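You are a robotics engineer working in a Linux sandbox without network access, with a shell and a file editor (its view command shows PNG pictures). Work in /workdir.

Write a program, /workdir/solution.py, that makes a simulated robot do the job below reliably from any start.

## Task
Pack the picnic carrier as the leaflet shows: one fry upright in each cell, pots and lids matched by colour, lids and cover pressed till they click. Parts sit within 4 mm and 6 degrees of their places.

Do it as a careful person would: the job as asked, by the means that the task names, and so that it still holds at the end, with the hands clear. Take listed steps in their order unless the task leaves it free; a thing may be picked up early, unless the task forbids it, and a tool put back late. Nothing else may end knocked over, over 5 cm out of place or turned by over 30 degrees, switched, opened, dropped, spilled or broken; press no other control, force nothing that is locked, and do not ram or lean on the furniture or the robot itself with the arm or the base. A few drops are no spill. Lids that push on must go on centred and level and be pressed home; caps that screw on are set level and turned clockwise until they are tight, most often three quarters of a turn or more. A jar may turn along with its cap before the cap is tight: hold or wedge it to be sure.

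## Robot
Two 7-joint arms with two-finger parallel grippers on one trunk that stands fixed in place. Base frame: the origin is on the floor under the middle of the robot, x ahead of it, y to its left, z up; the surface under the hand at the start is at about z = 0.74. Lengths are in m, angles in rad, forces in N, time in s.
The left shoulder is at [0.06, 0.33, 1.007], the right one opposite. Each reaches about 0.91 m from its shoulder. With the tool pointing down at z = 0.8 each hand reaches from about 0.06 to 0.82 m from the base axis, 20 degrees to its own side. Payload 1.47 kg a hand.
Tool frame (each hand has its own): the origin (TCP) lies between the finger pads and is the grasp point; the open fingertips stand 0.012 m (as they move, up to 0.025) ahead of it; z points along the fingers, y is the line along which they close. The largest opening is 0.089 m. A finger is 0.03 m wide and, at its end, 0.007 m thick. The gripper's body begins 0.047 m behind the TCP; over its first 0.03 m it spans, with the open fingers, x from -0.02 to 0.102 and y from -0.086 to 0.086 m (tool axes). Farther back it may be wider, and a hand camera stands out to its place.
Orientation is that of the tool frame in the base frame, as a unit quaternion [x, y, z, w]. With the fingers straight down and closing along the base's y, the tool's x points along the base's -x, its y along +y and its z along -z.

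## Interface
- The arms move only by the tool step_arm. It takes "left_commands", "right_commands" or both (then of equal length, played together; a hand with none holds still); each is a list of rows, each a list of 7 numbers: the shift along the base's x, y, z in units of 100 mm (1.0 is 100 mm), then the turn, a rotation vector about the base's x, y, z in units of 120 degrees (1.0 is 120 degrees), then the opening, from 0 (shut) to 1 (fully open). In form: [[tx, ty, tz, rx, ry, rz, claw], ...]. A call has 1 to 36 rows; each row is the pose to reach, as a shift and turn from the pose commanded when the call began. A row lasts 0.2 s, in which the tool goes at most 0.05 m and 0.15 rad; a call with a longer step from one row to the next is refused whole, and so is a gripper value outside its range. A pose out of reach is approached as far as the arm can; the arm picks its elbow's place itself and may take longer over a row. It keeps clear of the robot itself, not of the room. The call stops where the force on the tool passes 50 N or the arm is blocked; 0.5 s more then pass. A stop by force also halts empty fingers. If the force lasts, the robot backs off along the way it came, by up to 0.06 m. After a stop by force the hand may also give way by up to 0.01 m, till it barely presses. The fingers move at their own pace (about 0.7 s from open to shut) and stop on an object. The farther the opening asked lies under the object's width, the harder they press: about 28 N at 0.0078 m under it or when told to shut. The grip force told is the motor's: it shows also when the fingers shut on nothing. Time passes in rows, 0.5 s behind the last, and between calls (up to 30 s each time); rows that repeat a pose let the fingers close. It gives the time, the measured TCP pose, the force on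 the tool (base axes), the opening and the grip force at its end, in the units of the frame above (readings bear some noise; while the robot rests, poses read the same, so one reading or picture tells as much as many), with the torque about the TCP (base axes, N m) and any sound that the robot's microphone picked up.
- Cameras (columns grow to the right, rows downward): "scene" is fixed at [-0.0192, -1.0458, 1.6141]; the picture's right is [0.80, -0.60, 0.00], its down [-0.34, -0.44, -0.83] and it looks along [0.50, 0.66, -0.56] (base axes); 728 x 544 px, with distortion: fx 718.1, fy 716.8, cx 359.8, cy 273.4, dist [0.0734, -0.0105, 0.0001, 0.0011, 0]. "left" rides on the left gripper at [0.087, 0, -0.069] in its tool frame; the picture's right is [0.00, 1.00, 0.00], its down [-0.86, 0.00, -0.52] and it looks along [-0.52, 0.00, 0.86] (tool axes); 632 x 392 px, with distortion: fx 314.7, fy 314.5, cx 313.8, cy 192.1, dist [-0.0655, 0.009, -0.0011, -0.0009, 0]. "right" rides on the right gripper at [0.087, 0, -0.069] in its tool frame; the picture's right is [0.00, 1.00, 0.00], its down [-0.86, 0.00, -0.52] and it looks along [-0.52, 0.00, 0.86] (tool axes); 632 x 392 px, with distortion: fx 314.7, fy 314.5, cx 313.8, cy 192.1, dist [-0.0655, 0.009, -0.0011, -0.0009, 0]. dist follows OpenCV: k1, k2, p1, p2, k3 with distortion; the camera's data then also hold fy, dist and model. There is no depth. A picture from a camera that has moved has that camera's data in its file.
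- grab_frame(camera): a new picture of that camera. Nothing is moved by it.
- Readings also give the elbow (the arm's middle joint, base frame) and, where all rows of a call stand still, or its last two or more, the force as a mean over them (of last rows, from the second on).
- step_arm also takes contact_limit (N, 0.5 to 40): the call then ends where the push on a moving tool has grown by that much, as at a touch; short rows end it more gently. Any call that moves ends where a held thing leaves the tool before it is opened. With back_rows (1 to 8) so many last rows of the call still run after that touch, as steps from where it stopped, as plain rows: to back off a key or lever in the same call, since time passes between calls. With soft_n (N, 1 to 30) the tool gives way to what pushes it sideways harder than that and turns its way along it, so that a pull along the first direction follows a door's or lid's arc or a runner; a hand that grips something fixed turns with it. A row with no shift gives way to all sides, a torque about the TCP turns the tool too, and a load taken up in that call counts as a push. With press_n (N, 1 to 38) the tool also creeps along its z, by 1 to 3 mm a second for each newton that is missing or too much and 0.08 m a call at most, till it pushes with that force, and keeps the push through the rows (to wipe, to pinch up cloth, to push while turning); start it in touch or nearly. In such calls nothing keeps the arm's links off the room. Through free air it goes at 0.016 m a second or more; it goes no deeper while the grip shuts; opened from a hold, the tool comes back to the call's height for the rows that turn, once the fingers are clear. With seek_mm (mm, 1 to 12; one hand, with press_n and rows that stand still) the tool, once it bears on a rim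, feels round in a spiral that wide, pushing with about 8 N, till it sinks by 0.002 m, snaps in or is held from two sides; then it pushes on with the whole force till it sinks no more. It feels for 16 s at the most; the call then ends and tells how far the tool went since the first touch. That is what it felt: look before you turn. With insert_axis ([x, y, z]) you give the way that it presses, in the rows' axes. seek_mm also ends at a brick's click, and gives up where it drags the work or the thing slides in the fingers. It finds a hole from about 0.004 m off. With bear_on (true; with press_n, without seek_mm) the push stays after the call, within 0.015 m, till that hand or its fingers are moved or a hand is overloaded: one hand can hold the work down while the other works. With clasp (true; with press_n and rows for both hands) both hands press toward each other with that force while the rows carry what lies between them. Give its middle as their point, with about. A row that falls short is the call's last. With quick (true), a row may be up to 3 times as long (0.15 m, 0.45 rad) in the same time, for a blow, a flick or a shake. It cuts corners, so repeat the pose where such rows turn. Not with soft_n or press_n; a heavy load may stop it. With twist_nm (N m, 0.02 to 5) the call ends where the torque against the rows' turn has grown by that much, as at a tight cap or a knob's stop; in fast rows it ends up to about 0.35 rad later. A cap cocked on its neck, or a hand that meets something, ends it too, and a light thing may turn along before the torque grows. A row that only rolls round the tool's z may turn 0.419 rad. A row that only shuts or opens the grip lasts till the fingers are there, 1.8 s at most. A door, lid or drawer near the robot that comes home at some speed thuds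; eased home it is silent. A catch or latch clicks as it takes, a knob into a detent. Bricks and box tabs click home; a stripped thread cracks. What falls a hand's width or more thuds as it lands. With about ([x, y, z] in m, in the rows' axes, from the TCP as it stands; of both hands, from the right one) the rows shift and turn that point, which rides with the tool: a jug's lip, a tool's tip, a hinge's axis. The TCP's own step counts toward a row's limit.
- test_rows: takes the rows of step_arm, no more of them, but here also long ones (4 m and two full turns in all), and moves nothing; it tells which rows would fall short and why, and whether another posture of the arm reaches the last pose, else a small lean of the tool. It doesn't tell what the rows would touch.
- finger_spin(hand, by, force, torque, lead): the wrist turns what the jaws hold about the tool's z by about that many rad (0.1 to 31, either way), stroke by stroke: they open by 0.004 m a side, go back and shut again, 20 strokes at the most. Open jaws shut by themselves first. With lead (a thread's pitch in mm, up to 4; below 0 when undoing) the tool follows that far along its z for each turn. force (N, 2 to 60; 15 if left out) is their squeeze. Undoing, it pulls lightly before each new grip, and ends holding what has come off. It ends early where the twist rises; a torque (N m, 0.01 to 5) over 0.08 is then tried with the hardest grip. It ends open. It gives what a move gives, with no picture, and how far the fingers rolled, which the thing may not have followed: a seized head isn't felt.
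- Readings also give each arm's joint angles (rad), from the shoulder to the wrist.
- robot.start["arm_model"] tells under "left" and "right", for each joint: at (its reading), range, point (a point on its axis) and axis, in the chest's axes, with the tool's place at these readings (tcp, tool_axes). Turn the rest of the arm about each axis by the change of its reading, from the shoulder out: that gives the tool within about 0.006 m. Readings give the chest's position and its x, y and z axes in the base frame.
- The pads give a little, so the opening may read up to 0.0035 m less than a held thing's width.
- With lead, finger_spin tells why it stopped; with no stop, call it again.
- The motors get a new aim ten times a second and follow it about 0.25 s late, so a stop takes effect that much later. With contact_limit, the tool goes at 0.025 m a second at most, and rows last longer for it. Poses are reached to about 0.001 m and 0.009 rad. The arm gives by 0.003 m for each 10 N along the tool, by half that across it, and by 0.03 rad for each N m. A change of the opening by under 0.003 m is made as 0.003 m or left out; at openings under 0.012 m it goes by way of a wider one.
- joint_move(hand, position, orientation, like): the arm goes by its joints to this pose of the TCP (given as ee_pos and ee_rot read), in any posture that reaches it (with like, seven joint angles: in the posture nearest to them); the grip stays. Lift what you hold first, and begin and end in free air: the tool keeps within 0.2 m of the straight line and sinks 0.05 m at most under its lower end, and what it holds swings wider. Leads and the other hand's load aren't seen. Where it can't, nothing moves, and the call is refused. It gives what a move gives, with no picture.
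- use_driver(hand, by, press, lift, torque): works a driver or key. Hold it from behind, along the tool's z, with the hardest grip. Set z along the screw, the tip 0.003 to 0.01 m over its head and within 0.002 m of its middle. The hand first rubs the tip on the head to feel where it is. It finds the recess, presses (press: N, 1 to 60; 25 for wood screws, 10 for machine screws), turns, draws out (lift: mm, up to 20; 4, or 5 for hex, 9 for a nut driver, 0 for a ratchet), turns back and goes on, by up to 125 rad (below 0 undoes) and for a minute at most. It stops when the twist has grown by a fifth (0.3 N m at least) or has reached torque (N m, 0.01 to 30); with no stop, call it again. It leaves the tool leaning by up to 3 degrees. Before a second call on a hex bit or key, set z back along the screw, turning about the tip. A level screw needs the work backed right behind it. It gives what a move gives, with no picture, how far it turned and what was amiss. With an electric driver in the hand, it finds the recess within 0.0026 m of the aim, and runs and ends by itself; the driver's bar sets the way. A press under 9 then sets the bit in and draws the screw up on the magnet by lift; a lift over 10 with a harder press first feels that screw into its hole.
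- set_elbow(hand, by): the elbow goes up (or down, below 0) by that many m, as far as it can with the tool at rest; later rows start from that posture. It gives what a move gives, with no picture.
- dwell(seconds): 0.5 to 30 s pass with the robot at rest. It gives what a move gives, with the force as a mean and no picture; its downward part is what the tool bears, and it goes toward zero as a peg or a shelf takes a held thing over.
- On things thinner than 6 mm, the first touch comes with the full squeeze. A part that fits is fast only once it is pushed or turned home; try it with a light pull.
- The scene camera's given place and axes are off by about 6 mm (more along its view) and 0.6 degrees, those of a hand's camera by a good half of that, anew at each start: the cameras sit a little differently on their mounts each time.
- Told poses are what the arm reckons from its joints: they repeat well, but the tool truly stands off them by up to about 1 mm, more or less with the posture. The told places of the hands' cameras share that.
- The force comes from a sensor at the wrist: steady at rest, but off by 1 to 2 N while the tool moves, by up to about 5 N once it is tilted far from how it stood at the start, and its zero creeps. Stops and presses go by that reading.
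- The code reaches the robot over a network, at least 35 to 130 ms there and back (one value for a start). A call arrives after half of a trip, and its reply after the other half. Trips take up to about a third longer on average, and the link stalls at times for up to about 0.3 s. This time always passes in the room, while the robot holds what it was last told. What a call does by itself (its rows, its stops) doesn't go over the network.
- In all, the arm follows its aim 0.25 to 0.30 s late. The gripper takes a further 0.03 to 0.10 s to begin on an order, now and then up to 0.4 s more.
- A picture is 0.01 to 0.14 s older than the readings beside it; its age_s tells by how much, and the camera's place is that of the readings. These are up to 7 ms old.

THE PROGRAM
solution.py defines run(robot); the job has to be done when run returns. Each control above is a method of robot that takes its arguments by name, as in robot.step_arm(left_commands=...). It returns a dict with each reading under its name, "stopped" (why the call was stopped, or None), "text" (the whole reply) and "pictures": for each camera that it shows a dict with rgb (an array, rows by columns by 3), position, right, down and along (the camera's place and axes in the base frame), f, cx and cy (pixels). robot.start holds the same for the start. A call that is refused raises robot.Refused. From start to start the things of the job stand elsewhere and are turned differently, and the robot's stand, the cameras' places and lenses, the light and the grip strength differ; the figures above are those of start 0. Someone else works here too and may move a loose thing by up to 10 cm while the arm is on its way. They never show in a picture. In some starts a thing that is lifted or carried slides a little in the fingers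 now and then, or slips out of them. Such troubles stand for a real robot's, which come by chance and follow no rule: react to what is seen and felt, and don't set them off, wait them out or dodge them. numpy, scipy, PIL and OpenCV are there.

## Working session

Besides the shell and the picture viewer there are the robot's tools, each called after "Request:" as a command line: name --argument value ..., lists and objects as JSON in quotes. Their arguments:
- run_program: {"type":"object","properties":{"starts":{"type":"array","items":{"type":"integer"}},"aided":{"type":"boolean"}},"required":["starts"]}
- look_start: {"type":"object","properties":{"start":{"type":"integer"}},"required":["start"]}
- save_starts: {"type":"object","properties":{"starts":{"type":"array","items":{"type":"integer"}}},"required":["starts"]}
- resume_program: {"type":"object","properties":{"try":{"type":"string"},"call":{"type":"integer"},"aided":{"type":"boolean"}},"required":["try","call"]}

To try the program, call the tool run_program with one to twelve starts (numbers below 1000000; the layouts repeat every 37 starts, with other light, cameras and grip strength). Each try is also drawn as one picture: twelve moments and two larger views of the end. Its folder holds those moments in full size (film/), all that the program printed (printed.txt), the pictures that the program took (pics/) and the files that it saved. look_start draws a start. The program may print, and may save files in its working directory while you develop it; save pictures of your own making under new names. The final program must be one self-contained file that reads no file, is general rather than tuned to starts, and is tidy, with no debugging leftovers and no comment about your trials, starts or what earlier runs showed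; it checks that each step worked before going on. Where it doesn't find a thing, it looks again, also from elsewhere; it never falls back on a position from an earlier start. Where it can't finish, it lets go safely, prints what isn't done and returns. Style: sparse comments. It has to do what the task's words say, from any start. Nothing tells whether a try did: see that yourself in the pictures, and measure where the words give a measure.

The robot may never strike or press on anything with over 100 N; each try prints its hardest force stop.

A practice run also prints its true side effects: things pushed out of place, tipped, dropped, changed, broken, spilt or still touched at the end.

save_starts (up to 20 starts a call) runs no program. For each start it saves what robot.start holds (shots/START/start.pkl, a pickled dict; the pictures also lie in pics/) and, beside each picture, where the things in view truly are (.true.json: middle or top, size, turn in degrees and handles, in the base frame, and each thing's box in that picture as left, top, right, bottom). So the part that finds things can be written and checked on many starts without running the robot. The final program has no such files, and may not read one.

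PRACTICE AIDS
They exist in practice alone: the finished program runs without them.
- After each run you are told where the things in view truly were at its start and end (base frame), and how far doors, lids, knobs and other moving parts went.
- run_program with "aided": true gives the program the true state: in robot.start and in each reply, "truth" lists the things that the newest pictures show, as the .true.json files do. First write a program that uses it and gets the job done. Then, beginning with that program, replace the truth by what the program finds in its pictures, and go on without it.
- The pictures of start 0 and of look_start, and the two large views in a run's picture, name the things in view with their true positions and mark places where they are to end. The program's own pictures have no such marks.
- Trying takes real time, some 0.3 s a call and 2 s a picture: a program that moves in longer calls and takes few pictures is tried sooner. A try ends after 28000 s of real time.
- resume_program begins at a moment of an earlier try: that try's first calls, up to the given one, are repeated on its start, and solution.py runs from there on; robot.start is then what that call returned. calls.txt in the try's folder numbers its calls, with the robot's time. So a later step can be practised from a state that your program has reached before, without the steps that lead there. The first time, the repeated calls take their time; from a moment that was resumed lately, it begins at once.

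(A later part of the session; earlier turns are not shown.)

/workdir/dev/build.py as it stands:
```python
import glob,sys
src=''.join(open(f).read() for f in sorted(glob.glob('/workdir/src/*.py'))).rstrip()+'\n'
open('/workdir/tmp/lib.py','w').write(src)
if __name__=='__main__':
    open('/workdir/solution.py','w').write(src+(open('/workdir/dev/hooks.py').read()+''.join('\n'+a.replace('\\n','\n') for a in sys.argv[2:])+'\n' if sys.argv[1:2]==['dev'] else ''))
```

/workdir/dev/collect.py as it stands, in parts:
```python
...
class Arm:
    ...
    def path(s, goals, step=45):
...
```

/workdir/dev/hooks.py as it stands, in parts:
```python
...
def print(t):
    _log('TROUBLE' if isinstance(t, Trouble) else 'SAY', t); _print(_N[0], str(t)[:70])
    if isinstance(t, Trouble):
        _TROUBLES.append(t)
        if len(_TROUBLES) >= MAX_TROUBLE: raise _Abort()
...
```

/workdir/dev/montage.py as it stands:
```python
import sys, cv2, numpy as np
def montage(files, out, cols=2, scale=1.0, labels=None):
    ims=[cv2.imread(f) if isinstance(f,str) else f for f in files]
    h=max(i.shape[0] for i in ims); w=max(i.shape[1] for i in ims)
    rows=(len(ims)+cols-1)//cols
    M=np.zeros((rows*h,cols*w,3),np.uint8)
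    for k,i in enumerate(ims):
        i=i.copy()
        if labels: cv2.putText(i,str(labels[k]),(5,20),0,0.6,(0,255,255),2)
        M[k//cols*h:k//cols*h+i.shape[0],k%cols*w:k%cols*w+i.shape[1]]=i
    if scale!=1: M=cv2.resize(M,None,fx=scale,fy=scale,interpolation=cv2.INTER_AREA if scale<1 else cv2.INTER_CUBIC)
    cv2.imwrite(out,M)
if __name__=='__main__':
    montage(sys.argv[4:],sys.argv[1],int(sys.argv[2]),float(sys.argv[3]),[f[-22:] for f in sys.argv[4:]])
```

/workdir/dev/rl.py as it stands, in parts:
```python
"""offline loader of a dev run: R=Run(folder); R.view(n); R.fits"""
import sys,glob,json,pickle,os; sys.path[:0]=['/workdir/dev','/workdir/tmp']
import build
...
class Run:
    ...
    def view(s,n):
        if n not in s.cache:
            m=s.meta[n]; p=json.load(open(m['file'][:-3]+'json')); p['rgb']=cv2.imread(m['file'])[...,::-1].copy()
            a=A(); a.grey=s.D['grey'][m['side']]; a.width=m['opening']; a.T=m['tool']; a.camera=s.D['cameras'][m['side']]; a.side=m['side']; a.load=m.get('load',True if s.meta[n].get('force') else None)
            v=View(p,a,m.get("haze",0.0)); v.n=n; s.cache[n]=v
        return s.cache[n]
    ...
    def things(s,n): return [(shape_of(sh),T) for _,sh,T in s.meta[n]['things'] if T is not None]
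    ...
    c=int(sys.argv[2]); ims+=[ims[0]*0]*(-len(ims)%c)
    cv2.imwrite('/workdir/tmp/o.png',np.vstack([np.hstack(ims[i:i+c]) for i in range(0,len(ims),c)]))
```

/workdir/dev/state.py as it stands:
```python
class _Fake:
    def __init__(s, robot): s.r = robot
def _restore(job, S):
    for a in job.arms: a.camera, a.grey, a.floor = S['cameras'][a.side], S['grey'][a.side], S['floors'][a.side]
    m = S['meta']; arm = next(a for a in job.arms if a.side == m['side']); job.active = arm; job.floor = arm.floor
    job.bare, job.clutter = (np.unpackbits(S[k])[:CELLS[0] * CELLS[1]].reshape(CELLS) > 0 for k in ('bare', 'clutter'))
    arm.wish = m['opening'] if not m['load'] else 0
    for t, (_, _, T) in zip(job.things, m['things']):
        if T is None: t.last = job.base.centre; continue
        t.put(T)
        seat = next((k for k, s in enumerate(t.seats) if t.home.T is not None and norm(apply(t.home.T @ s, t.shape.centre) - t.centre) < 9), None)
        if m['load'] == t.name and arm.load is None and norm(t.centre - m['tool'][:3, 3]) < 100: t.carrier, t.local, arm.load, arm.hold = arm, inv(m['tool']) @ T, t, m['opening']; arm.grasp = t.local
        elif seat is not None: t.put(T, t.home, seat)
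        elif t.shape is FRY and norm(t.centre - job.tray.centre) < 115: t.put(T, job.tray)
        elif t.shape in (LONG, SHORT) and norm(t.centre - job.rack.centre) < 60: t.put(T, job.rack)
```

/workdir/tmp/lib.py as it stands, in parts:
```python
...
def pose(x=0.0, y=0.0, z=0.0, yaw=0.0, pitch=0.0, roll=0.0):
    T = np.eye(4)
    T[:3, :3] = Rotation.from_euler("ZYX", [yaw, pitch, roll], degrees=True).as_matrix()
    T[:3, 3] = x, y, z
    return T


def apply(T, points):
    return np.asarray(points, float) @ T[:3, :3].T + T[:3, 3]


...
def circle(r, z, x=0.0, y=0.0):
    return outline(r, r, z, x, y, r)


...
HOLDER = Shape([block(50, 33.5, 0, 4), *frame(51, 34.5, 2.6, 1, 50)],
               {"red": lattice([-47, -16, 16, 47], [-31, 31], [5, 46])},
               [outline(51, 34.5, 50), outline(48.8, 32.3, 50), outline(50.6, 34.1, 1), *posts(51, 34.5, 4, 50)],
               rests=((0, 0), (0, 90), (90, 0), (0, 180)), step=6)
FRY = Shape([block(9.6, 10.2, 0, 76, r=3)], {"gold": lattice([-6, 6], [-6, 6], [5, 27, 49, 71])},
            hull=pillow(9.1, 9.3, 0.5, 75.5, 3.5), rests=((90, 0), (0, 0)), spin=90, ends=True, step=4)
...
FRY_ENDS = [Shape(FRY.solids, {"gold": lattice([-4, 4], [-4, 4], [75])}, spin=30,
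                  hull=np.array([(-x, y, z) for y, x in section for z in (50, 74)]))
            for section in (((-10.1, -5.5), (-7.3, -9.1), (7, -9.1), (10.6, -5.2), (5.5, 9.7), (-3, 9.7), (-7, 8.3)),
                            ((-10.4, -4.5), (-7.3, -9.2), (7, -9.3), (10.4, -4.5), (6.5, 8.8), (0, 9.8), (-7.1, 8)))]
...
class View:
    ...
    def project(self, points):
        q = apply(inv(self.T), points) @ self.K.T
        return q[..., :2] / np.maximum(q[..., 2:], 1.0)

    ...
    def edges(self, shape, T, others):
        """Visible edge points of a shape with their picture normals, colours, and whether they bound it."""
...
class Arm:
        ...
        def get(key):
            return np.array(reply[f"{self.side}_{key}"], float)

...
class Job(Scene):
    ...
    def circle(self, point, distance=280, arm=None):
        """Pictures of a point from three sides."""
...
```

```bash
cd /workdir && cat src/20_vision.py
```

```text
# ---------------------------------------------------------------- vision

# hue, its tolerance, least and greatest saturation; all against the table's colour
COLOURS = {"red": (2, 16, 0.35, 9), "wood": (54, 9, 0.24, 0.58), "gold": (65, 11, 0.3, 0.7), "yellow": (77, 9, 0.48, 9),
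           "beige": (73, 10, 0.22, 0.52), "green": (139, 16, 0.28, 9), "teal": (187, 16, 0.15, 9),
           "steel": (223, 16, 0.12, 0.44), "blue": (223, 15, 0.44, 9), "purple": (302, 22, 0.2, 9)}
BLENDS = {"gold": ("gold", "green"), "green": ("green", "beige")}
RANDOM = np.random.default_rng(1)


def ramp(value, low, high):
    return np.clip((value - low) / (high - low), 0, 1)


def camera_pose(picture):
    u, _, v = np.linalg.svd(np.array([picture["right"], picture["down"], picture["along"]], float).T)
    T = pose(*np.array(picture["position"]) * 1000)
    T[:3, :3] = u @ v
    return T


class View:
    """An undistorted picture of a hand's camera."""

    def __init__(self, picture, arm, haze=0.0):
        self.arm, self.opening, self.shade = arm, arm.width, 0.6 if arm.load else 0.0
        self.K = np.array([[picture["f"], 0, picture["cx"]], [0, picture["fy"], picture["cy"]], [0, 0, 1]])
        self.size = picture["rgb"].shape[1::-1]
        maps = cv2.initUndistortRectifyMap(self.K, np.array(picture["dist"], float), None, self.K, self.size, cv2.CV_32F)
        self.rgb = cv2.remap(picture["rgb"], *maps, cv2.INTER_CUBIC, borderMode=cv2.BORDER_REPLICATE)
        if haze:
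            self.rgb = np.clip((self.rgb - haze * arm.grey) / (1 - haze), 0, 255).astype(np.uint8)
        self.tool, self.cache = arm.T, {}

    @property
    def T(self):
        return self.tool @ self.arm.camera

    def project(self, points):
        q = apply(inv(self.T), points) @ self.K.T
        return q[..., :2] / np.maximum(q[..., 2:], 1.0)

    def scale(self, point):
        """Pixels per mm at a point."""
        return self.K[0, 0] / max(apply(inv(self.T), point)[2], 30)

    def lookup(self, image, uv):
        u, v = (np.clip(uv[..., k] + 0.5, 0, self.size[k] - 1).astype(np.int32) for k in (0, 1))
        return image[v, u]

    def sees(self, uv):
        if "free" not in self.cache:
            free = np.zeros(self.size[::-1], np.uint8)
            free[4:-4, 4:-4] = 1
            for piece in gripper(self.opening)[:6]:
                hull = cv2.convexHull(self.project(apply(self.tool, skin(piece, 999))).astype(np.int32))
                cv2.fillConvexPoly(free, hull, 0)
                cv2.polylines(free, [hull], True, 0, 7)
            self.cache["free"] = free > 0
        return self.lookup(self.cache["free"], uv)

    def colour(self, name, blur=0):
        """How well each pixel agrees with a named colour, from 0 to 255."""
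        if (name, blur) not in self.cache:
            self.cache[name, blur] = cv2.blur(self.colour(name), (2 * blur + 1,) * 2) if blur else self.classify(name)
        return self.cache[name, blur]

    def classify(self, name):
        if "tone" not in self.cache:
            r, g, b = cv2.split(np.log((cv2.GaussianBlur(self.rgb, (0, 0), 0.8) + np.float32(8)) / (self.arm.grey + 8)))
            self.cache["tone"] = np.array([*cv2.cartToPolar(r - g, g - b, angleInDegrees=True), (r + g + b) / 3], np.float16)
        saturation, hue, light = self.cache["tone"].astype(np.float32)
        if name == "white":
            match = ramp(saturation, 0.24, 0.12) * ramp(light + self.shade, -0.25, 0.3)
        elif name == "pale":
            match = ramp(saturation, 0.3, 0.2) * ramp(light, -1.2, -0.9)
        elif name == "card":
            return np.maximum(self.colour("white"), self.colour("pale") // 2)
        elif name == "table":
            match = ramp(saturation, 0.2, 0.12) * ramp(light, -0.75, -0.55)
        else:
            middle, width, low, high = COLOURS[name]
            match = (ramp(abs((hue - middle + 180) % 360 - 180), 1.4 * width, 0.7 * width)
                     * ramp(saturation, 0.7 * low, 1.1 * low) * ramp(saturation, 1.15 * high, 0.9 * high))
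        return (match * 255).astype(np.uint8)

    def visible(self, points, things):
        seen = self.sees(self.project(points))
        for shape, T in things:
            if seen.any():
                seen[seen] = ~shape.hides(T, points[seen], self.T[:3, 3])
        return seen

    def edges(self, shape, T, others):
        """Visible edge points of a shape with their picture normals, colours, and whether they bound it."""
        points, along = apply(T, shape.lines[:, :3]), shape.lines[:, 3:] @ T[:3, :3].T
        colours, outer = shape.line_colours, np.zeros(len(points), bool)
        if shape.hull is not None:
            cloud = apply(T, shape.hull)
            uv = self.project(cloud)
            order = cv2.convexHull(uv.astype(np.float32), returnPoints=False)[:, 0]
            order = np.r_[order, order[0]]
            way = np.r_[0, np.cumsum(norm(np.diff(uv[order], axis=0), axis=1))]
            count = int(np.clip(way[-1] / 4, 24, 110))
            at = (np.arange(count) + 0.5) / count * way[-1]
            rim, ahead = (np.array([np.interp(at + d, way, c) for c in cloud[order].T]).T for d in (0, 0.05))
            points, along = np.vstack([points, rim]), np.vstack([along, (ahead - rim) / norm(ahead - rim + 1e-9, axis=1)[:, None]])
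            colours, outer = np.r_[colours, [shape.colour] * count], np.r_[outer, np.ones(count, bool)]
        tangent = self.project(points + 0.1 * along) - self.project(points)
        length = norm(tangent, axis=1)
        seen = self.visible(points, others) & (length > 0.015 * self.scale(T[:3, 3]))
        if (seen & ~outer).any():
            seen[seen & ~outer] = ~shape.hides(T, points[seen & ~outer], self.T[:3, 3])
        normals = tangent[seen, ::-1] * (1, -1) / length[seen, None]
        return points[seen], normals, colours[seen], outer[seen]

    def strays(self, things):
        """Sharp, pale edges that none of the things accounts for, as complex numbers of twice their angle."""
        soft = np.log(cv2.GaussianBlur(self.rgb, (0, 0), 1) + np.float32(40))
        slope = ((cv2.Sobel(soft, -1, 1, 0) + 1j * cv2.Sobel(soft, -1, 0, 1)) ** 2).mean(2)
        size, weight = abs(slope) ** 0.5, cv2.dilate(self.colour("pale"), np.ones((5, 5)))
        for shape, T in things:
            if shape is LEAFLET:
                cv2.fillConvexPoly(weight, cv2.convexHull(self.project(apply(T, shape.corners)).astype(np.int32)), 0)
            for point in self.project(self.edges(shape, T, [other for other in things if other[1] is not T])[0]):
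                cv2.circle(weight, point.astype(int).tolist(), 3, 0, -1)
        weight = weight / 255 * self.sees(np.stack(np.meshgrid(*map(np.arange, self.size)), -1))
        return slope / (abs(slope) + 1e-9) * ramp(size - cv2.blur(size, (9, 9)), 0.025, 0.1) * weight


class Trace:
    """The picture's profiles across the edges that a shape at T would show."""

    def __init__(self, view, shape, T, others, reach):
        self.view = view
        self.points, normals, colours, outer = view.edges(shape, T, others)
        self.offsets = np.arange(-2 * reach, 2 * reach + 1) / 2
        self.count = len(self.points)
        if not self.count:
            return
        uv = view.project(self.points)
        line = uv[:, None] + (np.arange(-2 * reach - 4, 2 * reach + 5) / 2)[:, None] * normals[:, None]
        sideways = normals[:, None, ::-1] * (1.5, -1.5)
        soft = view.rgb.astype(np.float32)
        profile = sum(cv2.remap(soft, (line + k * sideways).astype(np.float32), None, cv2.INTER_CUBIC,
                                borderMode=cv2.BORDER_REPLICATE) for k in (-1, 0, 1)) / 3
        self.slope = norm(gaussian_filter1d(profile, 1.4, axis=1, order=1), axis=2)[:, 4:-4] * 2
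        contrast = self.slope / (profile.mean(2)[:, 4:-4] + 40)
        match = np.zeros(line.shape[:2])
        for name in set(colours):
            own = colours == name
            match[own] = np.max([view.lookup(view.colour(n), line[own]) for n in BLENDS.get(name, [name])], 0) / 255
        inside, outside = match[:, :-8], match[:, 8:]
        tint = np.where(outer[:, None], 0.35 * inside + 0.65 * ramp(inside - outside, 0, 0.4), np.maximum(inside, outside))
        crest = ramp(self.slope / (maximum_filter1d(self.slope, 5, axis=1) + 1e-6), 0.6, 1)
        self.evidence = crest * contrast ** 2 / (contrast ** 2 + 0.04 ** 2) * (0.45 + 0.55 * tint) * view.sees(line[:, 4:-4])
        local = apply(inv(view.T), self.points)
        flat = normals * np.diag(view.K)[:2]
        self.gain = (np.c_[flat, -(flat * local[:, :2]).sum(1) / local[:, 2]] / local[:, 2:]) @ view.T[:3, :3].T

    def jacobian(self, about):
        """Pixels along the normals for each unit of a twist about a point."""
        return np.c_[self.gain, np.cross(self.points - about, self.gain)]

    def peaks(self):
        """Offsets of the likeliest edges and their weights."""
        s = self.slope
        merit = self.evidence[:, 1:-1] * (s[:, 1:-1] >= s[:, :-2]) * (s[:, 1:-1] > s[:, 2:])
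        merit = merit * np.sqrt(s[:, 1:-1]) * np.exp(-(self.offsets[1:-1] / self.offsets[-1]) ** 2)
        i, j = np.arange(self.count), merit.argmax(1) + 1
        bend = np.minimum(s[i, j - 1] - 2 * s[i, j] + s[i, j + 1], -1e-6)
        return self.offsets[j] + 0.25 * (s[i, j - 1] - s[i, j + 1]) / bend, self.evidence[i, j] * (merit.max(1) > 0)

    def support(self):
        middle = len(self.offsets) // 2
        return self.evidence[:, middle - 1:middle + 2].max(1)


def placed(shape, T, others):
    """The members of a shape at T, each with all that may hide it."""
    members = [(part, T @ local) for part, local in shape.members]
    return [(part, at, others + [m for m in members if m[1] is not at]) for part, at in members]


def traces(shape, T, views, others, reach):
    centre = apply(T, shape.centre)
    found = [Trace(v, *member, int(min(45, 2 + reach * v.scale(centre))))
             for v in views for member in placed(shape, T, others)]
    return [t for t in found if t.count > 5]


def freedom(shift, turn, axes=np.eye(3), lever=(0, 0, 0)):
    """Twists, as columns, that span how far a pose may be off: mm and degrees along axes, at the end of a lever."""
    twists = np.kron(np.eye(2), axes[:3, :3]) * np.r_[np.broadcast_to(shift, 3), np.radians(np.broadcast_to(turn, 3))]
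    twists[:3] += np.cross(twists[3:].T, lever).T
    return twists


def sweep(shape, T, views, others, spread):
    """Try many twists within the spread and return the one whose edges the pictures bear out best."""
    centre = apply(T, shape.centre)
    reach = 1.3 * (norm(spread[:3], 2) + 0.7 * shape.radius * norm(spread[3:], 2))
    found = traces(shape, T, views, others, reach)
    best = np.zeros(6)
    rates = [t.jacobian(centre) @ spread for t in found]
    for size in (1, 0.4, 0.15) if found else ():
        tries = np.vstack([best, best + RANDOM.uniform(-size, size, (400, 6))])
        merit = 0
        for t, rate in zip(found, rates):
            slop = max(size * np.sqrt((rate ** 2).sum(1).mean()) / 3, 0.7)
            smooth = gaussian_filter1d(maximum_filter1d(t.evidence, 2 * int(slop / 2) + 1, axis=1), slop, axis=1)
            index = np.clip((rate @ tries.T - t.offsets[0]) * 2 + 0.5, 0, len(t.offsets) - 1).astype(int)
            merit = merit + np.take_along_axis(smooth, index, 1).sum(0)
        best = tries[np.argmax(merit * (1 - 0.015 * (tries ** 2).sum(1)))]
    return best


def solve(rows, offsets, weights, prior):
    """Robust least squares for unknowns in units of their spread, which stand at prior."""
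    step = np.zeros(len(prior))
    for scale in (3, 1.5, 0.8, 0.5, 0.5):
        w = weights / (1 + ((offsets - rows @ step) / scale) ** 2)
        step = np.linalg.solve((rows.T * w) @ rows + 4 * np.eye(len(prior)), (rows.T * w) @ offsets - 4 * prior)
    return step


def fit(shape, start, views, others, spread):
    """The pose near start that fits the pictures, and how well it does, from 0 to 1."""
    T, moved = start, np.zeros(6)
    for size in 1, 0.4, 0.16, 0, 0:
        if size:
            moved += size * sweep(shape, T, views, others, spread * size)
        elif found := traces(shape, T, views, others, 0):
            offsets, weights = np.hstack([t.peaks() for t in found])
            rows = np.vstack([t.jacobian(apply(T, shape.centre)) for t in found]) @ spread
            moved += solve(rows, offsets, weights / max(weights.sum() / 16, 1), moved)
        T = twisted(start, spread @ moved, apply(start, shape.centre))
    return T, quality(shape, T, views, others)


def quality(shape, T, views, others):
    support = np.hstack([[0] * 4] + [t.support() for t in traces(shape, T, views, others, 0)]).mean()
    agree = []
    for part, at, hiding in placed(shape, T, others):
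        for name, points in part.paint.items():
            points = apply(at, points)
            seen = np.hstack([v.lookup(v.colour(name, 1), v.project(points[v.visible(points, hiding)])) for v in views])
            if len(seen):
                seen = np.sort(seen)[len(seen) // 2 * (name == "white"):]
                agree += [seen.mean() / 255] * (2 if name == part.colour else 1)
    return support * ramp(np.mean(agree or [0]), 0, 0.5)


def hunches(shape, views, others, area, stances, table):
    """Poses in an area (x0, x1, y0, y1) and in the given stances at which the colours suggest the shape."""
    step, pad = shape.step, int(shape.radius / shape.step) + 4
    count = (10 if shape.colour in ("white", "card") else 2) + 2 * len(stances)
    xs, ys = (np.arange(area[k] - pad * step, area[k + 1] + pad * step, step) for k in (0, 2))
    grid = np.stack(np.meshgrid(xs, ys, 0, indexing="ij"), -1).reshape(-1, 3)

    @cache
    def layer(name, z):
        points, total, seen = grid + (0, 0, z), 0, 0.1
        for view in views:
            uv = view.project(points)
            sees = view.sees(uv)
            blur = int(np.clip(0.5 * step * view.scale(np.median(points[sees], 0)), 1, 8)) if sees.any() else 1
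            match = view.lookup(view.colour(name, blur), uv) * sees / 255
            sees[match > 0.2] = view.visible(points[match > 0.2], others)
            total, seen = total + match * sees, seen + sees
        return (total / seen).astype(np.float32).reshape(len(xs), len(ys))

    def agreement(name, points):
        cells = np.clip(np.round(points[:, :2] / step).astype(int) + pad, 0, 2 * pad)
        return sum(layer(name, round(z / 7) * 7)[i:len(xs) - 2 * pad + i, j:len(ys) - 2 * pad + j]
                   for (i, j), z in zip(cells, points[:, 2])) / len(points)

    found, on_table = [], table[cells_of(grid)].reshape(len(xs), len(ys))[pad:-pad, pad:-pad] | ~table.any()
    for stance in stances:
        for T in turns(shape, shifted(stance, *-apply(stance, shape.centre)[:2])):
            score = sum(agreement(name, lit(shape, name, T)) for name in shape.paint) / len(shape.paint)
            score -= (0.95 if shape.colour in ("white", "card") else 0.7) * agreement(shape.colour, surround(shape, T))
            tops = np.argwhere((score == cv2.dilate(score, np.ones((5, 5)))) & (score > 0.08) & on_table)
            tops = sorted(tops, key=lambda top: -score[tuple(top)])[:2 * count]
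            found += [(score[i, j], shifted(T, xs[i + pad], ys[j + pad])) for i, j in tops]
    best = []
    for _, T in sorted(found, key=lambda f: -f[0]):
        if all(apart(shape, T, other) > 3 * step for other in best) and not intrudes(shape, T, others):
            best.append(T)
        if len(best) == count:
            break
    return best


def scatter(shape, views, others, area, ground):
    """Poses of a plate in an area, in any stance over a map of the ground, whose rim runs along stray edges."""
    def merit(R, middle):
        total, length, pale = 0, 1, 0
        for view, image in zip(views, images):
            uv = view.project((R @ rim.T).swapaxes(1, 2) + middle[:, None])
            side = np.roll(uv, -1, 1) - uv
            found = view.lookup(image, uv[:, :, None] + side[:, :, None] * np.linspace([0.1], [0.9], 5)).mean(2)
            way = side @ (1, -1j)
            total += (np.clip(-(found * way ** 2).real, 0, abs(way) ** 2) ** 0.5).sum(1)
            length += abs(way).sum(1)
            pale += view.lookup(view.colour("pale", 2), (uv + uv.mean(1, keepdims=True)) / 2).mean(1)
        return total / length * pale * (middle[:, 2] > ground[cells_of(middle)] - 3)

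    rim, count = np.array([(-1, 0, -1), (1, 0, -1), (1, 0, 1), (-1, 0, 1)]) * shape.half, 500000
    angles = RANDOM.uniform(0, 360, count), RANDOM.uniform(0, 100, count).clip(0, 90), RANDOM.choice([0, 90], count)
    R = Rotation.from_euler("ZXY", np.transpose(angles), degrees=True).as_matrix()
    middle = RANDOM.uniform((area[0], area[2], -25), (area[1], area[3], 56), (count, 3))
    middle[:, 2] = middle[:, 2].clip(0) + ground.min() + abs(R[:, 2]) @ shape.half
    edges = [view.strays(others) for view in views]
    for blur, keep in (7, 3000), (6, 1500), (5, 600), (4, 300), (3, 200), (2, 200), (2, 10):
        images = [gaussian_filter(edge, blur) * blur / 1.2 for edge in edges]
        score = np.hstack([merit(R[k:k + 20000], middle[k:k + 20000]) for k in range(0, len(R), 20000)])
        for _ in range(24 * (len(R) < count)):
            turned = rot(RANDOM.normal(0, (blur - 1) / 45, middle.shape)) @ R
            moved = RANDOM.normal(middle, (blur - 1) * 0.7)
            better = (new := merit(turned, moved)) > score
            R[better], middle[better], score[better] = turned[better], moved[better], new[better]
        order = np.argsort(-score)
        order = order[np.sort(np.unique(middle[order] // (13 - blur), axis=0, return_index=True)[1])[:keep]]
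        R, middle = R[order], middle[order]
    return [twisted(pose(*at), np.r_[0, 0, 0, rotvec(turn)], at) @ pose(roll=roll) @ pose(*-shape.centre)
            for turn, at in zip(R, middle) for roll in (0, 180)]


def lit(shape, name, T):
    """Where a shape shows a colour; white is told from the table only on top."""
    points = apply(T, shape.paint[name])
    return points[points[:, 2] >= np.median(points[:, 2]) - 1] if name == "white" and shape is not LEAFLET else points


def intrudes(shape, T, others):
    points, foot = apply(T, shape.paint[shape.colour]), apply(T, [shape.centre - T[2, :3] * (shape.half - 3)])
    return any(other.holds(at, points).mean() > 0.15 or other.holds(at, foot)[0] for other, at in others)


def surround(shape, T):
    """Points just beside a shape, where its colour should have ended."""
    if shape is LEAFLET:
        return apply(T, np.vstack([lattice([0], np.linspace(-200, 200, 6), [-18]), lattice([0], [-232, 232], [10, 70, 130])]))
    reach = (shape.half / (abs(SIDES @ T[:3, :3]) + 1e-6)).min(1) + 1.5 * shape.step
    return SIDES * reach[:, None] + (*apply(T, shape.centre)[:2], lit(shape, shape.colour, T)[:, 2].mean())


def turns(shape, stance):
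    upright = abs(stance[2, 2]) > 0.99
    if shape is LEAFLET:
        yaws = np.arange(-24, 25, 4)
    elif upright and not shape.spin:
        yaws = [0]
    else:
        full = shape.spin if upright else 180 if shape.ends else 360
        yaws = np.linspace(0, full, int(np.radians(full) * shape.radius / shape.step / 2) + 1, endpoint=False)
    return [pose(yaw=yaw) @ stance for yaw in yaws]


def apart(shape, A, B):
    """Roughly how far the farthest point of a shape lies between two poses that may differ by its symmetry."""
    def turn(k):
        return norm(A[:3, k] - B[:3, k]), norm(A[:3, k] + B[:3, k])

    tilt = min(turn(2)) if shape.ends else turn(2)[0]
    spin = 0 if shape.spin < 180 else min(turn(0)) if shape.spin == 180 else turn(0)[0]
    return norm(apply(A, shape.centre) - apply(B, shape.centre)) + max(tilt, spin) * shape.radius


def best_views(shape, T, views, count=3):
    def merit(view):
        return view.sees(view.project(apply(T, shape.corners))).mean() ** 2 * view.scale(apply(T, shape.centre)) ** 0.5

    return sorted(views, key=merit, reverse=True)[:count]


def search(shape, views, others, guesses, loose):
    """The pose of a shape near one of the guesses that fits the pictures best, and how well it does."""
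    def refit(T):
        close = best_views(shape, T, views)
        T, q = fit(shape, T, close, others, spread)
        shown = max(view.visible(apply(T, shape.corners), others).mean() for view in close)
        return T, q * ramp(shown, 0.15, 0.4) * (not intrudes(shape, T, others))

    slop = 1.6 * shape.step
    turn = 1.3 * np.degrees(slop / shape.radius)
    spread = freedom(slop, 1.5 * turn) if loose else freedom((slop, slop, 1), (0, 0, turn))
    found = [(None, 0.0)]
    for T in guesses:
        found.append(refit(T))
        if found[-1][1] > 0.75 and len(shape.rests) == 1 and not loose:
            break
    found += [refit(T) for T, q in sorted(found, key=lambda f: -f[1])[:2] if 0.25 < q < 0.75]
    return max(found, key=lambda f: f[1])


def table_grey(views):
    pixels = np.vstack([v.rgb[:240:4, ::4].reshape(-1, 3) for v in views]).astype(np.float32)
    plain = (pixels.min(1) > 50) & (pixels.max(1) < 1.5 * pixels.min(1)) & (pixels[:, 0] > 0.85 * pixels[:, 2])
    return np.median(pixels[plain], 0)


def calibrate(arm, views, T, others):
    """Find how the camera sits on its mount from several views of the base; returns the base's pose and quality."""
    own = [fit(BASE, T, [v], others, freedom((10, 10, 7), (0, 0, 3)))[0] for v in views]
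    spread, play, total = freedom((20, 20, 2), (0.3, 0.3, 5)), freedom(10, 1.2), np.zeros(12)
    for _ in range(4):
        rows, offsets, weights, centre = [], [], [], apply(T, BASE.centre)
        for view, at in zip(views, own):
            for t in traces(BASE, at, [view], others, 0):
                offset, weight = t.peaks()
                common = apply(T @ inv(at), t.points)
                offsets.append(offset - ((common - t.points) * t.gain).sum(1))
                weights.append(weight)
                rows.append(np.c_[t.jacobian(centre) @ spread,
                                  -t.jacobian(view.T[:3, 3]) @ np.kron(np.eye(2), view.T[:3, :3]) @ play])
        if not rows:
            return T, 0.0
        step = solve(np.vstack(rows), np.hstack(offsets), np.hstack(weights), total)
        total += step
        T = twisted(T, spread @ step[:6], centre)
        arm.camera = twisted(arm.camera, np.kron(np.eye(2), arm.camera[:3, :3]) @ play @ step[6:], arm.camera[:3, 3])
        own = [T] * len(views)
    for view in views:
        view.cache.clear()
    return T, min(quality(BASE, T, [v], others) for v in views)
```

```bash
cd /workdir && cat > tmp/v1.py <<'E'
import sys; sys.path[:0]=['/workdir/dev']
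from rl import *
R=Run('027_start21'); ims=[]
for n in (699,701):
    v=R.view(n); th=R.things(n)
    fr=[T for s,T in th if s is FRY]; H=[T for s,T in th if s is HOLDER][0]
    T=min(fr,key=lambda T:norm(T[:2,3]-(657,-43)))
    c=v.project(apply(T,[0,0,75])); h=60; k=5
    im=cv2.warpAffine(v.rgb[...,::-1].copy(),np.array([[k,0,-(c[0]-h)*k],[0,k,-(c[1]-h)*k]]),(2*h*k,2*h*k),flags=cv2.INTER_CUBIC)
    raw=im.copy()
    for e,col in zip(FRY_ENDS,((255,0,255),(0,255,0))):
        for p in (v.project(v.edges(e,T,[])[0])-(c-h))*k: cv2.circle(im,tuple(p.astype(int).tolist()),1,col,-1)
    for p in (v.project(v.edges(HOLDER,H,[])[0])-(c-h))*k: cv2.circle(im,tuple(p.astype(int).tolist()),2,(255,255,0),-1)
    ims=[raw,im]
    tr=[t for t in R.meta[n]['truth'] if 'zucch' in t['name'] or 'holder' in t['name']]
print(tr[0]); print([ (np.round(t['centre'],4),t['yaw'],t.get('tilt')) for t in tr])
cv2.imwrite('tmp/o.png',np.hstack(ims))
E
python tmp/v1.py
```

```text
{'name': 'fry holder', 'centre': [0.637, -0.008, 0.771], 'size': [0.102, 0.069, 0.05], 'yaw': 95.0, 'tilt': 0, 'foot_top_z': [0.746, 0.796]}
[(array([ 0.6, -0. ,  0.8]), 95.0, 0), (array([ 0.7, -0. ,  0.8]), 5.0, 0), (array([ 0.6, -0. ,  0.8]), 4.0, 0), (array([ 0.6, -0. ,  0.8]), -86.0, 0), (array([0.7, 0. , 0.8]), 5.0, 0), (array([0.6, 0. , 0.8]), 95.0, 0), (array([ 0.7, -0. ,  0.8]), 5.0, 0)]
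```

View /workdir/tmp/o.png

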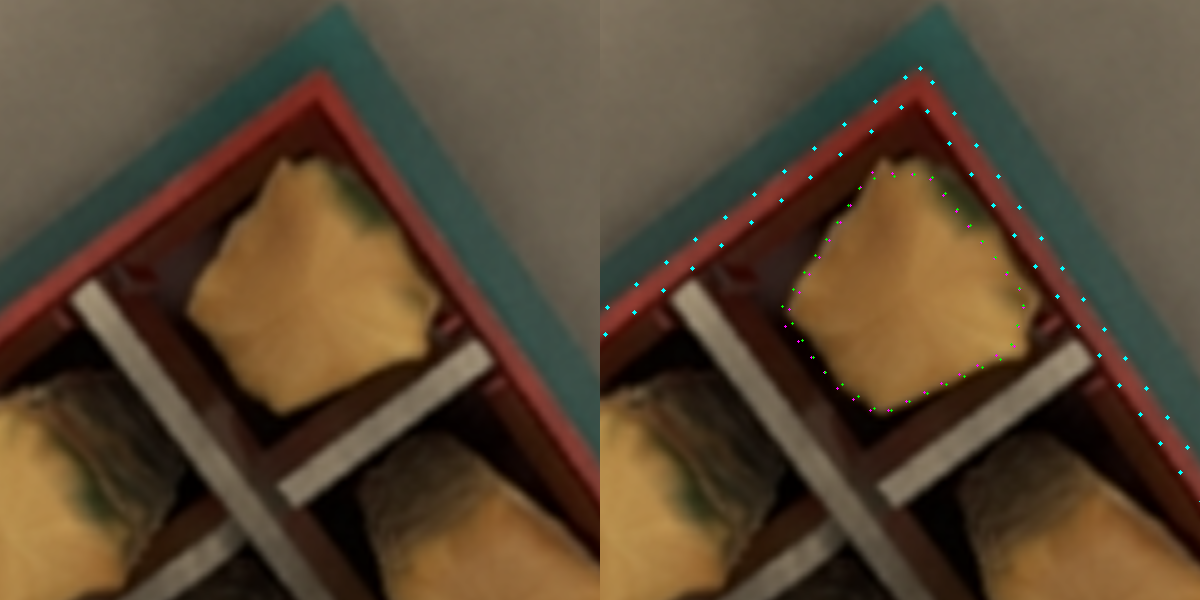

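```bash
cd /workdir && cat > tmp/v2.py <<'E'
import sys; sys.path[:0]=['/workdir/dev']
from rl import *
import re
E=[]
for f in sorted(glob.glob('runs/023_*')+glob.glob('runs/02[67]_*')):
    R=Run(f); 
    for l in open(f+'/log.txt'):
        m=re.match(r'\[(\d+) .*inspect fry 1.00 local \((\S+) (\S+) \S+ yaw (\S+) .*TRUE off \[\s*(\S+)\s+(\S+)\s+\S+\s*\] yaw (\S+)',l)
        if m:
            n,x,y,yaw,tx,ty,tyaw=map(float,m.groups()); n=int(n)
            H=[T for s,T in R.things(min(R.meta,key=lambda k:abs(k-n))) if s is HOLDER][0]
            t=H[:2,:2].T@(tx,ty); e=np.array([x-33*round(x/33),y-16.5*np.sign(y)])
            d=pose(yaw=-yaw)[:2,:2]@(e-t)
            E.append((*d,norm(e),norm(t),(yaw+45)%90-45,tyaw))
E=np.array(E); print(len(E),'mean',E[:,:2].mean(0).round(2),'sd',E[:,:2].std(0).round(2),'max',norm(E[:,:2],axis=1).max())
print(np.percentile(norm(E[:,:2],axis=1),[50,90,97]))
print('yaw err',(E[:,4]-E[:,5]).mean(),(E[:,4]-E[:,5]).std())
print(E[E[:,3]>2.8][:,2:])
E
python tmp/v2.py
```

```text
140 mean [-0.   0.1] sd [0.6 0.5] max 2.0798976350976544
[0.7 1.2 1.6]
yaw err 0.9028571428571427 1.6960855292257462
[[ 3.   3.1  0.7  0. ]
 [ 3.2  3.1  1.2  0. ]
 [ 3.5  3.1  0.   0. ]
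 [ 4.5  4.9  1.9  1. ]
 [ 4.3  4.9  1.7  1. ]
 [ 3.5  3.1  0.7  0. ]
 [ 3.9  4.3  4.1  0. ]
 [ 3.6  5.1  0.7  0. ]
 [ 3.2  3.2  1.2  0. ]
 [ 5.5  5.2  2.   0. ]
 [ 5.8  5.2  2.5  0. ]
 [ 5.7  5.2  2.7  0. ]
 [ 5.9  5.2  3.1  0. ]
 [ 5.8  5.2  3.1  0. ]
 [ 5.9  5.2  2.8  0. ]
 [ 3.1  4.2 15.6 12. ]
 [ 3.7  3.7  0.9 -1. ]
 [ 1.5  3.5  3.3  0. ]
 [ 1.4  3.5  3.4  0. ]]
```

```bash
cd /workdir && cat dev/res.py dev/state.py; cat dev/lg.sh; dev/lg.sh 021_start1 280 330 | cut -c1-160 | head -30; sed -n 298,304p runs/021_start1/calls.txt | cut -c1-120
```

```text
import sys,pickle,zlib,base64,glob,subprocess
D=pickle.load(open('/workdir/runs/'+sys.argv[1]+'/dev.pkl','rb'))
m=min(D['meta'],key=lambda m:abs(m['n']-int(sys.argv[2])))
S=dict({k:D[k] for k in ('cameras','grey','floors','bare','clutter')},meta=dict(m,truth=None),model=pickle.load(open('/workdir/shots/0/start.pkl','rb'))['arm_model'])
code=open('/workdir/dev/state.py').read()+'''
import zlib as _z, base64 as _b
_S = _pickle.loads(_z.decompress(_b.b64decode(%r)))
_N[0] = %d
_ainit = Arm.__init__
def _a(s, robot, side):
    robot.start.setdefault('pictures', {}); robot.start['pictures'] = {**robot.start['pictures'], side: dict(right=[1, 0, 0], down=[0, 1, 0], along=[0, 0, 1], position=[0, 0, 0])}
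    robot.start.setdefault('arm_model', _S['model']); _ainit(s, robot, side)
Arm.__init__ = _a
def _survey(s):
    _restore(s, _S); s._skip = [t for t in s.parts if t.seat is not None]; AFTER(s)
def AFTER(s): pass
Job.survey = _survey
_pack = Job.pack
def _p(s, t):
    if t in s._skip: s._skip.remove(t); return True
    return _pack(s, t)
Job.pack = _p
'''%(base64.b64encode(zlib.compress(pickle.dumps(S))),m['n']-1)
subprocess.run(['python','/workdir/dev/build.py','dev'])
open('/workdir/solution.py','a').write(code+''.join('\n'+(open(a).read() if a.endswith('.py') else a.replace('\\n','\n')) for a in sys.argv[3:])+'\n')
print('resume at call',m['n']-1,m['side'],m['load'])
class _Fake:
    def __init__(s, robot): s.r = robot
def _restore(job, S):
    for a in job.arms: a.camera, a.grey, a.floor = S['cameras'][a.side], S['grey'][a.side], S['floors'][a.side]
    m = S['meta']; arm = next(a for a in job.arms if a.side == m['side']); job.active = arm; job.floor = arm.floor
    job.bare, job.clutter = (np.unpackbits(S[k])[:CELLS[0] * CELLS[1]].reshape(CELLS) > 0 for k in ('bare', 'clutter'))
    arm.wish = m['opening'] if not m['load'] else 0
    for t, (_, _, T) in zip(job.things, m['things']):
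        if T is None: t.last = job.base.centre; continue
        t.put(T)
        seat = next((k for k, s in enumerate(t.seats) if t.home.T is not None and norm(apply(t.home.T @ s, t.shape.centre) - t.centre) < 9), None)
        if m['load'] == t.name and arm.load is None and norm(t.centre - m['tool'][:3, 3]) < 100: t.carrier, t.local, arm.load, arm.hold = arm, inv(m['tool']) @ T, t, m['opening']; arm.grasp = t.local
        elif seat is not None: t.put(T, t.home, seat)
        elif t.shape is FRY and norm(t.centre - job.tray.centre) < 115: t.put(T, job.tray)
        elif t.shape in (LONG, SHORT) and norm(t.centre - job.rack.centre) < 60: t.put(T, job.rack)
#!/bin/bash
# lg.sh RUN from to [all]: compact log between call numbers
f=/workdir/runs/$1/log.txt
awk -v a=${2:-0} -v b=${3:-99999} '{n=substr($1,2)+0; if ($1 ~ /^\[/) cur=n; if (cur>=a && cur<=b) print}' $f | { if [ -z "$4" ]; then grep -v "    step\|joint_move\| placing [0-9]"; else cat; fi; } | sed -E 's/^\[([0-9]+) [0-9]+s\]/\1/; s/ [0-9.]+s$//; s/-0\. /0 /g; s/([0-9])\. /\1 /g; s/\.\]/]/g; s/ +/ /g; s/\[ /[/g; s/ \]/]/g; s/ r \[-?0(\.[012])? -?0(\.[012])? -?0(\.[012])?\]//' | cut -c1-${W:-170}
281 descend short 8.4
282 insert False
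282 placing NONE
282 placing NONE
286 descend short 6.4
287 RECOVER white lid
298 refit purplelid q 0.89 d [0.3 0 0] 
298 refit yellowlid q 0.92 d [-0.2 0.2 0] 
298 search whitelid 3 3 q 0.68 (409.7 -372.6 742.3 yaw 0.1 tilt 0.0)
298 search whitelid 3 3 q 0.71 (409.6 -370.9 762.8 yaw -0.1 tilt 166.8)
298 search whitelid 3 3 q 0.68 (409.8 -371.3 763.9 yaw -2.0 tilt 176.4)
298 search whitelid 3 3 q 0.42 (314.8 -469.6 805.6 yaw -89.0 tilt 71.6)
298 search whitelid 3 3 q 0.51 (331.3 -255.8 823.8 yaw -89.6 tilt 65.2)
298 search whitelid 3 3 q 0.49 (340.9 -251.8 844.5 yaw -89.3 tilt 65.2)
298 RECOVERED (409.7 -372.6 742.3 yaw 0.1 tilt 0.0)
298 plan right cost 4.1 w 50 pick[0.4 lean -0 bear 97 slack 372 open 65] place[0.6 lean 0 bear 79 slack 109 open 59 seat 0 drop 3]
302 refit whitelid q 0.66 d [0.2 0 0.1] 
302 refit whitelid q 0.67 d [0.1 0 0.1] 
302 plan right cost 4.1 w 50 pick[0.4 lean -0 bear 97 slack 372 open 65] place[0.6 lean 0 bear 79 slack 109 open 59 seat 0 drop 3]
305 descend short 0.2
306 took w 49.6 q [0.3 0.1 -0.4 2.7 0.1 0.4 -1.7]
311 grip whitelid q 0.59 d [0.2 0.1 -0.1] r [0 -0.3 0] 
311 grip whitelid q 0.74 d [1.5 0.2 -1.3] r [0 0.4 0] 
311 refit BASE q 0.85 d [0.7 0.5 0.2] err [0.2 -0.2 2.6]
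311 refit whitepot q 0.65 d [0.2 0.3 0] err [0.8 0.8 2.3]
312 descend short 8.1
315 grip whitelid q 0.54 d [0.2 0.1 -0.1] r [0 -0.3 0] 
315 grip whitelid q 0.65 d [1.7 0.2 -1.5] r [0 0.5 0] 
315 refit BASE q 0.85 d [-0.3 0 0.2] err [-0.1 -0.2 2.6]
315 refit whitepot q 0.51 d [0.2 0.2 0] err [0.5 0.6 2.3]
298 560.8 s grab_frame
299 569.8 s test_rows
300 572.1 s step_arm
301 573.2 s dwell
302 573.3 s grab_frame
303 573.7 s test_rows
304 575.6 s step_arm
```

```bash
cd /workdir && python dev/res.py 021_start1 302 'STOP_AFTER="white lid"; MAX_TROUBLE=6' 'def AFTER(s): s.lids[0].lose()'
```

```text
resume at call 301 right None
```

Request:
resume_program --try "021_start1" --call 301 --aided true

```text
start 1: the program ran to its end; ended at 1043 s after 197 calls; force stops 0; side effects: none; picture: runs/028_start1/film.png
truly, at the start (base frame, m): carrier base middle [0.533, -0.048, 0.754], turned -98.0 degrees; mayonnaise pot middle [0.424, -0.294, 0.761], turned -79.0 degrees; horseradish pot middle [0.43, -0.433, 0.761], turned -113.0 degrees; mustard pot middle [0.567, -0.208, 0.761], turned -85.0 degrees; ice pack middle [0.362, 0.225, 0.771], turned -64.0 degrees; parmesan shaker middle [0.38, -0.14, 0.773], turned 112.0 degrees; fry holder middle [0.37, 0.042, 0.765], turned -118.0 degrees; long divider middle [0.555, 0.118, 0.771], turned -89.0 degrees; short divider middle [0.515, 0.117, 0.771], turned -89.0 degrees; short divider middle [0.475, 0.117, 0.771], turned -89.0 degrees; zucchini fry middle [0.562, 0.343, 0.762], turned -77.0 degrees; zucchini fry middle [0.569, 0.302, 0.762], turned -84.0 degrees; zucchini fry middle [0.577, 0.253, 0.762], turned -78.0 degrees; zucchini fry middle [0.667, 0.364, 0.762], turned -82.0 degrees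; zucchini fry middle [0.676, 0.315, 0.762], turned -76.0 degrees; zucchini fry middle [0.683, 0.272, 0.762], turned -80.0 degrees
truly, at the end (base frame, m): carrier base middle [0.533, -0.048, 0.754], turned -98.0 degrees; mayonnaise pot middle [0.577, 0.001, 0.767], turned -57.0 degrees; horseradish pot middle [0.57, -0.054, 0.767], turned -27.0 degrees; mustard pot middle [0.562, -0.108, 0.767], turned -63.0 degrees; ice pack middle [0.362, 0.225, 0.771], turned -64.0 degrees; parmesan shaker middle [0.38, -0.14, 0.773], turned 112.0 degrees; fry holder middle [0.37, 0.042, 0.765], turned -118.0 degrees; long divider middle [0.555, 0.118, 0.771], turned -89.0 degrees; short divider middle [0.515, 0.117, 0.771], turned -89.0 degrees; short divider middle [0.475, 0.117, 0.771], turned -89.0 degrees; zucchini fry middle [0.562, 0.343, 0.762], turned -77.0 degrees; zucchini fry middle [0.569, 0.302, 0.762], turned -84.0 degrees; zucchini fry middle [0.577, 0.253, 0.762], turned -78.0 degrees; zucchini fry middle [0.667, 0.364, 0.762], turned -82.0 degrees; zucchini fry middle [0.676, 0.315, 0.762], turned -76.0 degrees; zucchini fry middle [0.683, 0.272, 0.762], turned -80.0 degrees
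330 the white lid is not where it was
364 the white lid is not where it was
395 the white lid is not where it was
431 the white lid is not where it was
467 the white lid is not where it was
498 the white lid is not where it was
```

```bash
cd /workdir && dev/lg.sh 028_start1 300 400 | cut -c1-170 | head -50; python dev/rl.py 028_start1 3 500 306:f 309:f 312:f 330:f 326:f 322:f
```

```text
301 PACK white lid None
301 RECOVER white lid
311 refit purplelid q 0.90 d [-0.3 -0.6 0] 
311 refit yellowlid q 0.93 d [0 -0.3 -0.1] 
311 search whitelid 3 14 q 0.67 (409.6 -372.9 742.3 yaw 0.0 tilt 0.0)
311 search whitelid 3 14 q 0.68 (409.5 -372.5 743.2 yaw -0.2 tilt 6.4)
311 search whitelid 3 14 q 0.63 (410.2 -371.7 745.7 yaw -0.9 tilt 6.0)
311 search whitelid 3 14 q 0.44 (315.8 -459.8 807.4 yaw -89.4 tilt 71.5)
311 search whitelid 3 14 q 0.46 (331.8 -251.1 823.6 yaw -89.6 tilt 65.0)
311 search whitelid 3 14 q 0.43 (341.5 -253.1 844.3 yaw -90.0 tilt 65.0)
311 RECOVERED (409.6 -372.9 754.3 yaw 0.0 tilt 180.0)
311 plan right cost 19.1 w 50 pick[4.0 lean 60 bear -85 slack 312 open 65] place[10.6 lean -55 bear -78 slack 267 open 59 seat None drop 30] PARK (410.0 -385.3 795.3 yaw 
315 refit whitelid q 0.91 d [0.1 2.5 0.2] 
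315 refit whitelid q 0.91 d [0 0.1 0.2] 
315 plan right cost 19.1 w 50 pick[4.0 lean 60 bear -85 slack 310 open 65] place[10.6 lean -55 bear -78 slack 267 open 59 seat None drop 30] PARK (410.0 -385.3 795.3 yaw 
318 descend short -0.2
319 took w 49.6 q [0 0.5 0.5 2.4 -1.1 1.4 2.9]
322 descend short 0.0
323 plan right cost 5.6 w 50 pick[1.5 lean 35 bear -83 slack 360 open 65] place[1.7 lean -30 bear -100 slack 121 open 59 seat 0 drop 3]
330 refit whitelid q 0.07 d [-1.5 11.1 0] 
330 search whitelid 1 12 q 0.37 (403.8 -327.0 765.3 yaw -41.0 tilt 65.0)
330 refit whitelid q 0.08 d [-3.1 11.2 0] 
330 search whitelid 1 12 q 0.37 (403.8 -326.9 765.2 yaw -42.6 tilt 65.0)
330 TROUBLE the white lid is not where it was
332 RECOVER white lid
342 refit purplelid q 0.89 d [-0.3 0.5 0] 
342 refit yellowlid q 0.93 d [-0.2 0.2 0] 
342 search whitelid 3 14 q 0.71 (410.1 -332.4 742.3 yaw 0.3 tilt 0.0)
342 RECOVERED (410.1 -332.4 754.3 yaw 0.3 tilt 180.0)
342 plan right cost 19.5 w 50 pick[4.4 lean 60 bear 77 slack 340 open 65] place[10.6 lean -55 bear -78 slack 267 open 59 seat None drop 30] PARK (410.0 -385.3 795.3 yaw 9
343 test: right hand would fall short: row 15, 16, 17, 18, 19, 20, 21 (row 15: joint 7 at its end (1 is at the shoulder); short by 0.002 m and 0.489 rad; another posture 
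344 test: right hand would fall short: row 29, 30, 31, 32, 33, 34, 35, 36 (row 29: joint 7 at its end (1 is at the shoulder); short by 0.0 m and 0.506 rad; another postur
344 plan right cost 20.3 w 50 pick[5.2 lean 60 bear -91 slack 291 open 65] place[10.6 lean -55 bear -78 slack 267 open 59 seat None drop 30] PARK (410.0 -385.3 795.3 yaw 
348 refit whitelid q 0.88 d [-0.3 2.1 0.2] 
348 refit whitelid q 0.89 d [0 0.1 0.2] 
348 plan right cost 20.3 w 50 pick[5.3 lean 60 bear -106 slack 240 open 65] place[10.6 lean -55 bear -78 slack 267 open 59 seat None drop 30] PARK (410.0 -385.3 795.3 yaw
351 descend short -0.0
352 took w 50.9 q [-0.2 0.8 0.8 2.1 -1 1.7 3]
355 descend short 0.3
356 plan right cost 5.6 w 50 pick[1.5 lean 35 bear -83 slack 360 open 65] place[1.7 lean -30 bear -100 slack 121 open 59 seat 0 drop 3]
364 refit whitelid q 0.05 d [2.2 4 0] 
364 search whitelid 1 12 q 0.35 (412.4 -335.2 765.3 yaw -36.8 tilt 65.0)
364 refit whitelid q 0.05 d [3.1 4 0] 
364 search whitelid 1 12 q 0.36 (412.5 -335.4 765.3 yaw -35.9 tilt 65.0)
364 TROUBLE the white lid is not where it was
366 RECOVER white lid
376 refit purplelid q 0.87 d [0.4 -0.1 -0.1] 
376 refit yellowlid q 0.91 d [0 -0.2 -0.1] 
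376 search whitelid 3 14 q 0.70 (415.3 -339.4 742.3 yaw -0.0 tilt 0.0)
376 RECOVERED (415.3 -339.4 754.3 yaw -0.0 tilt 180.0)
```

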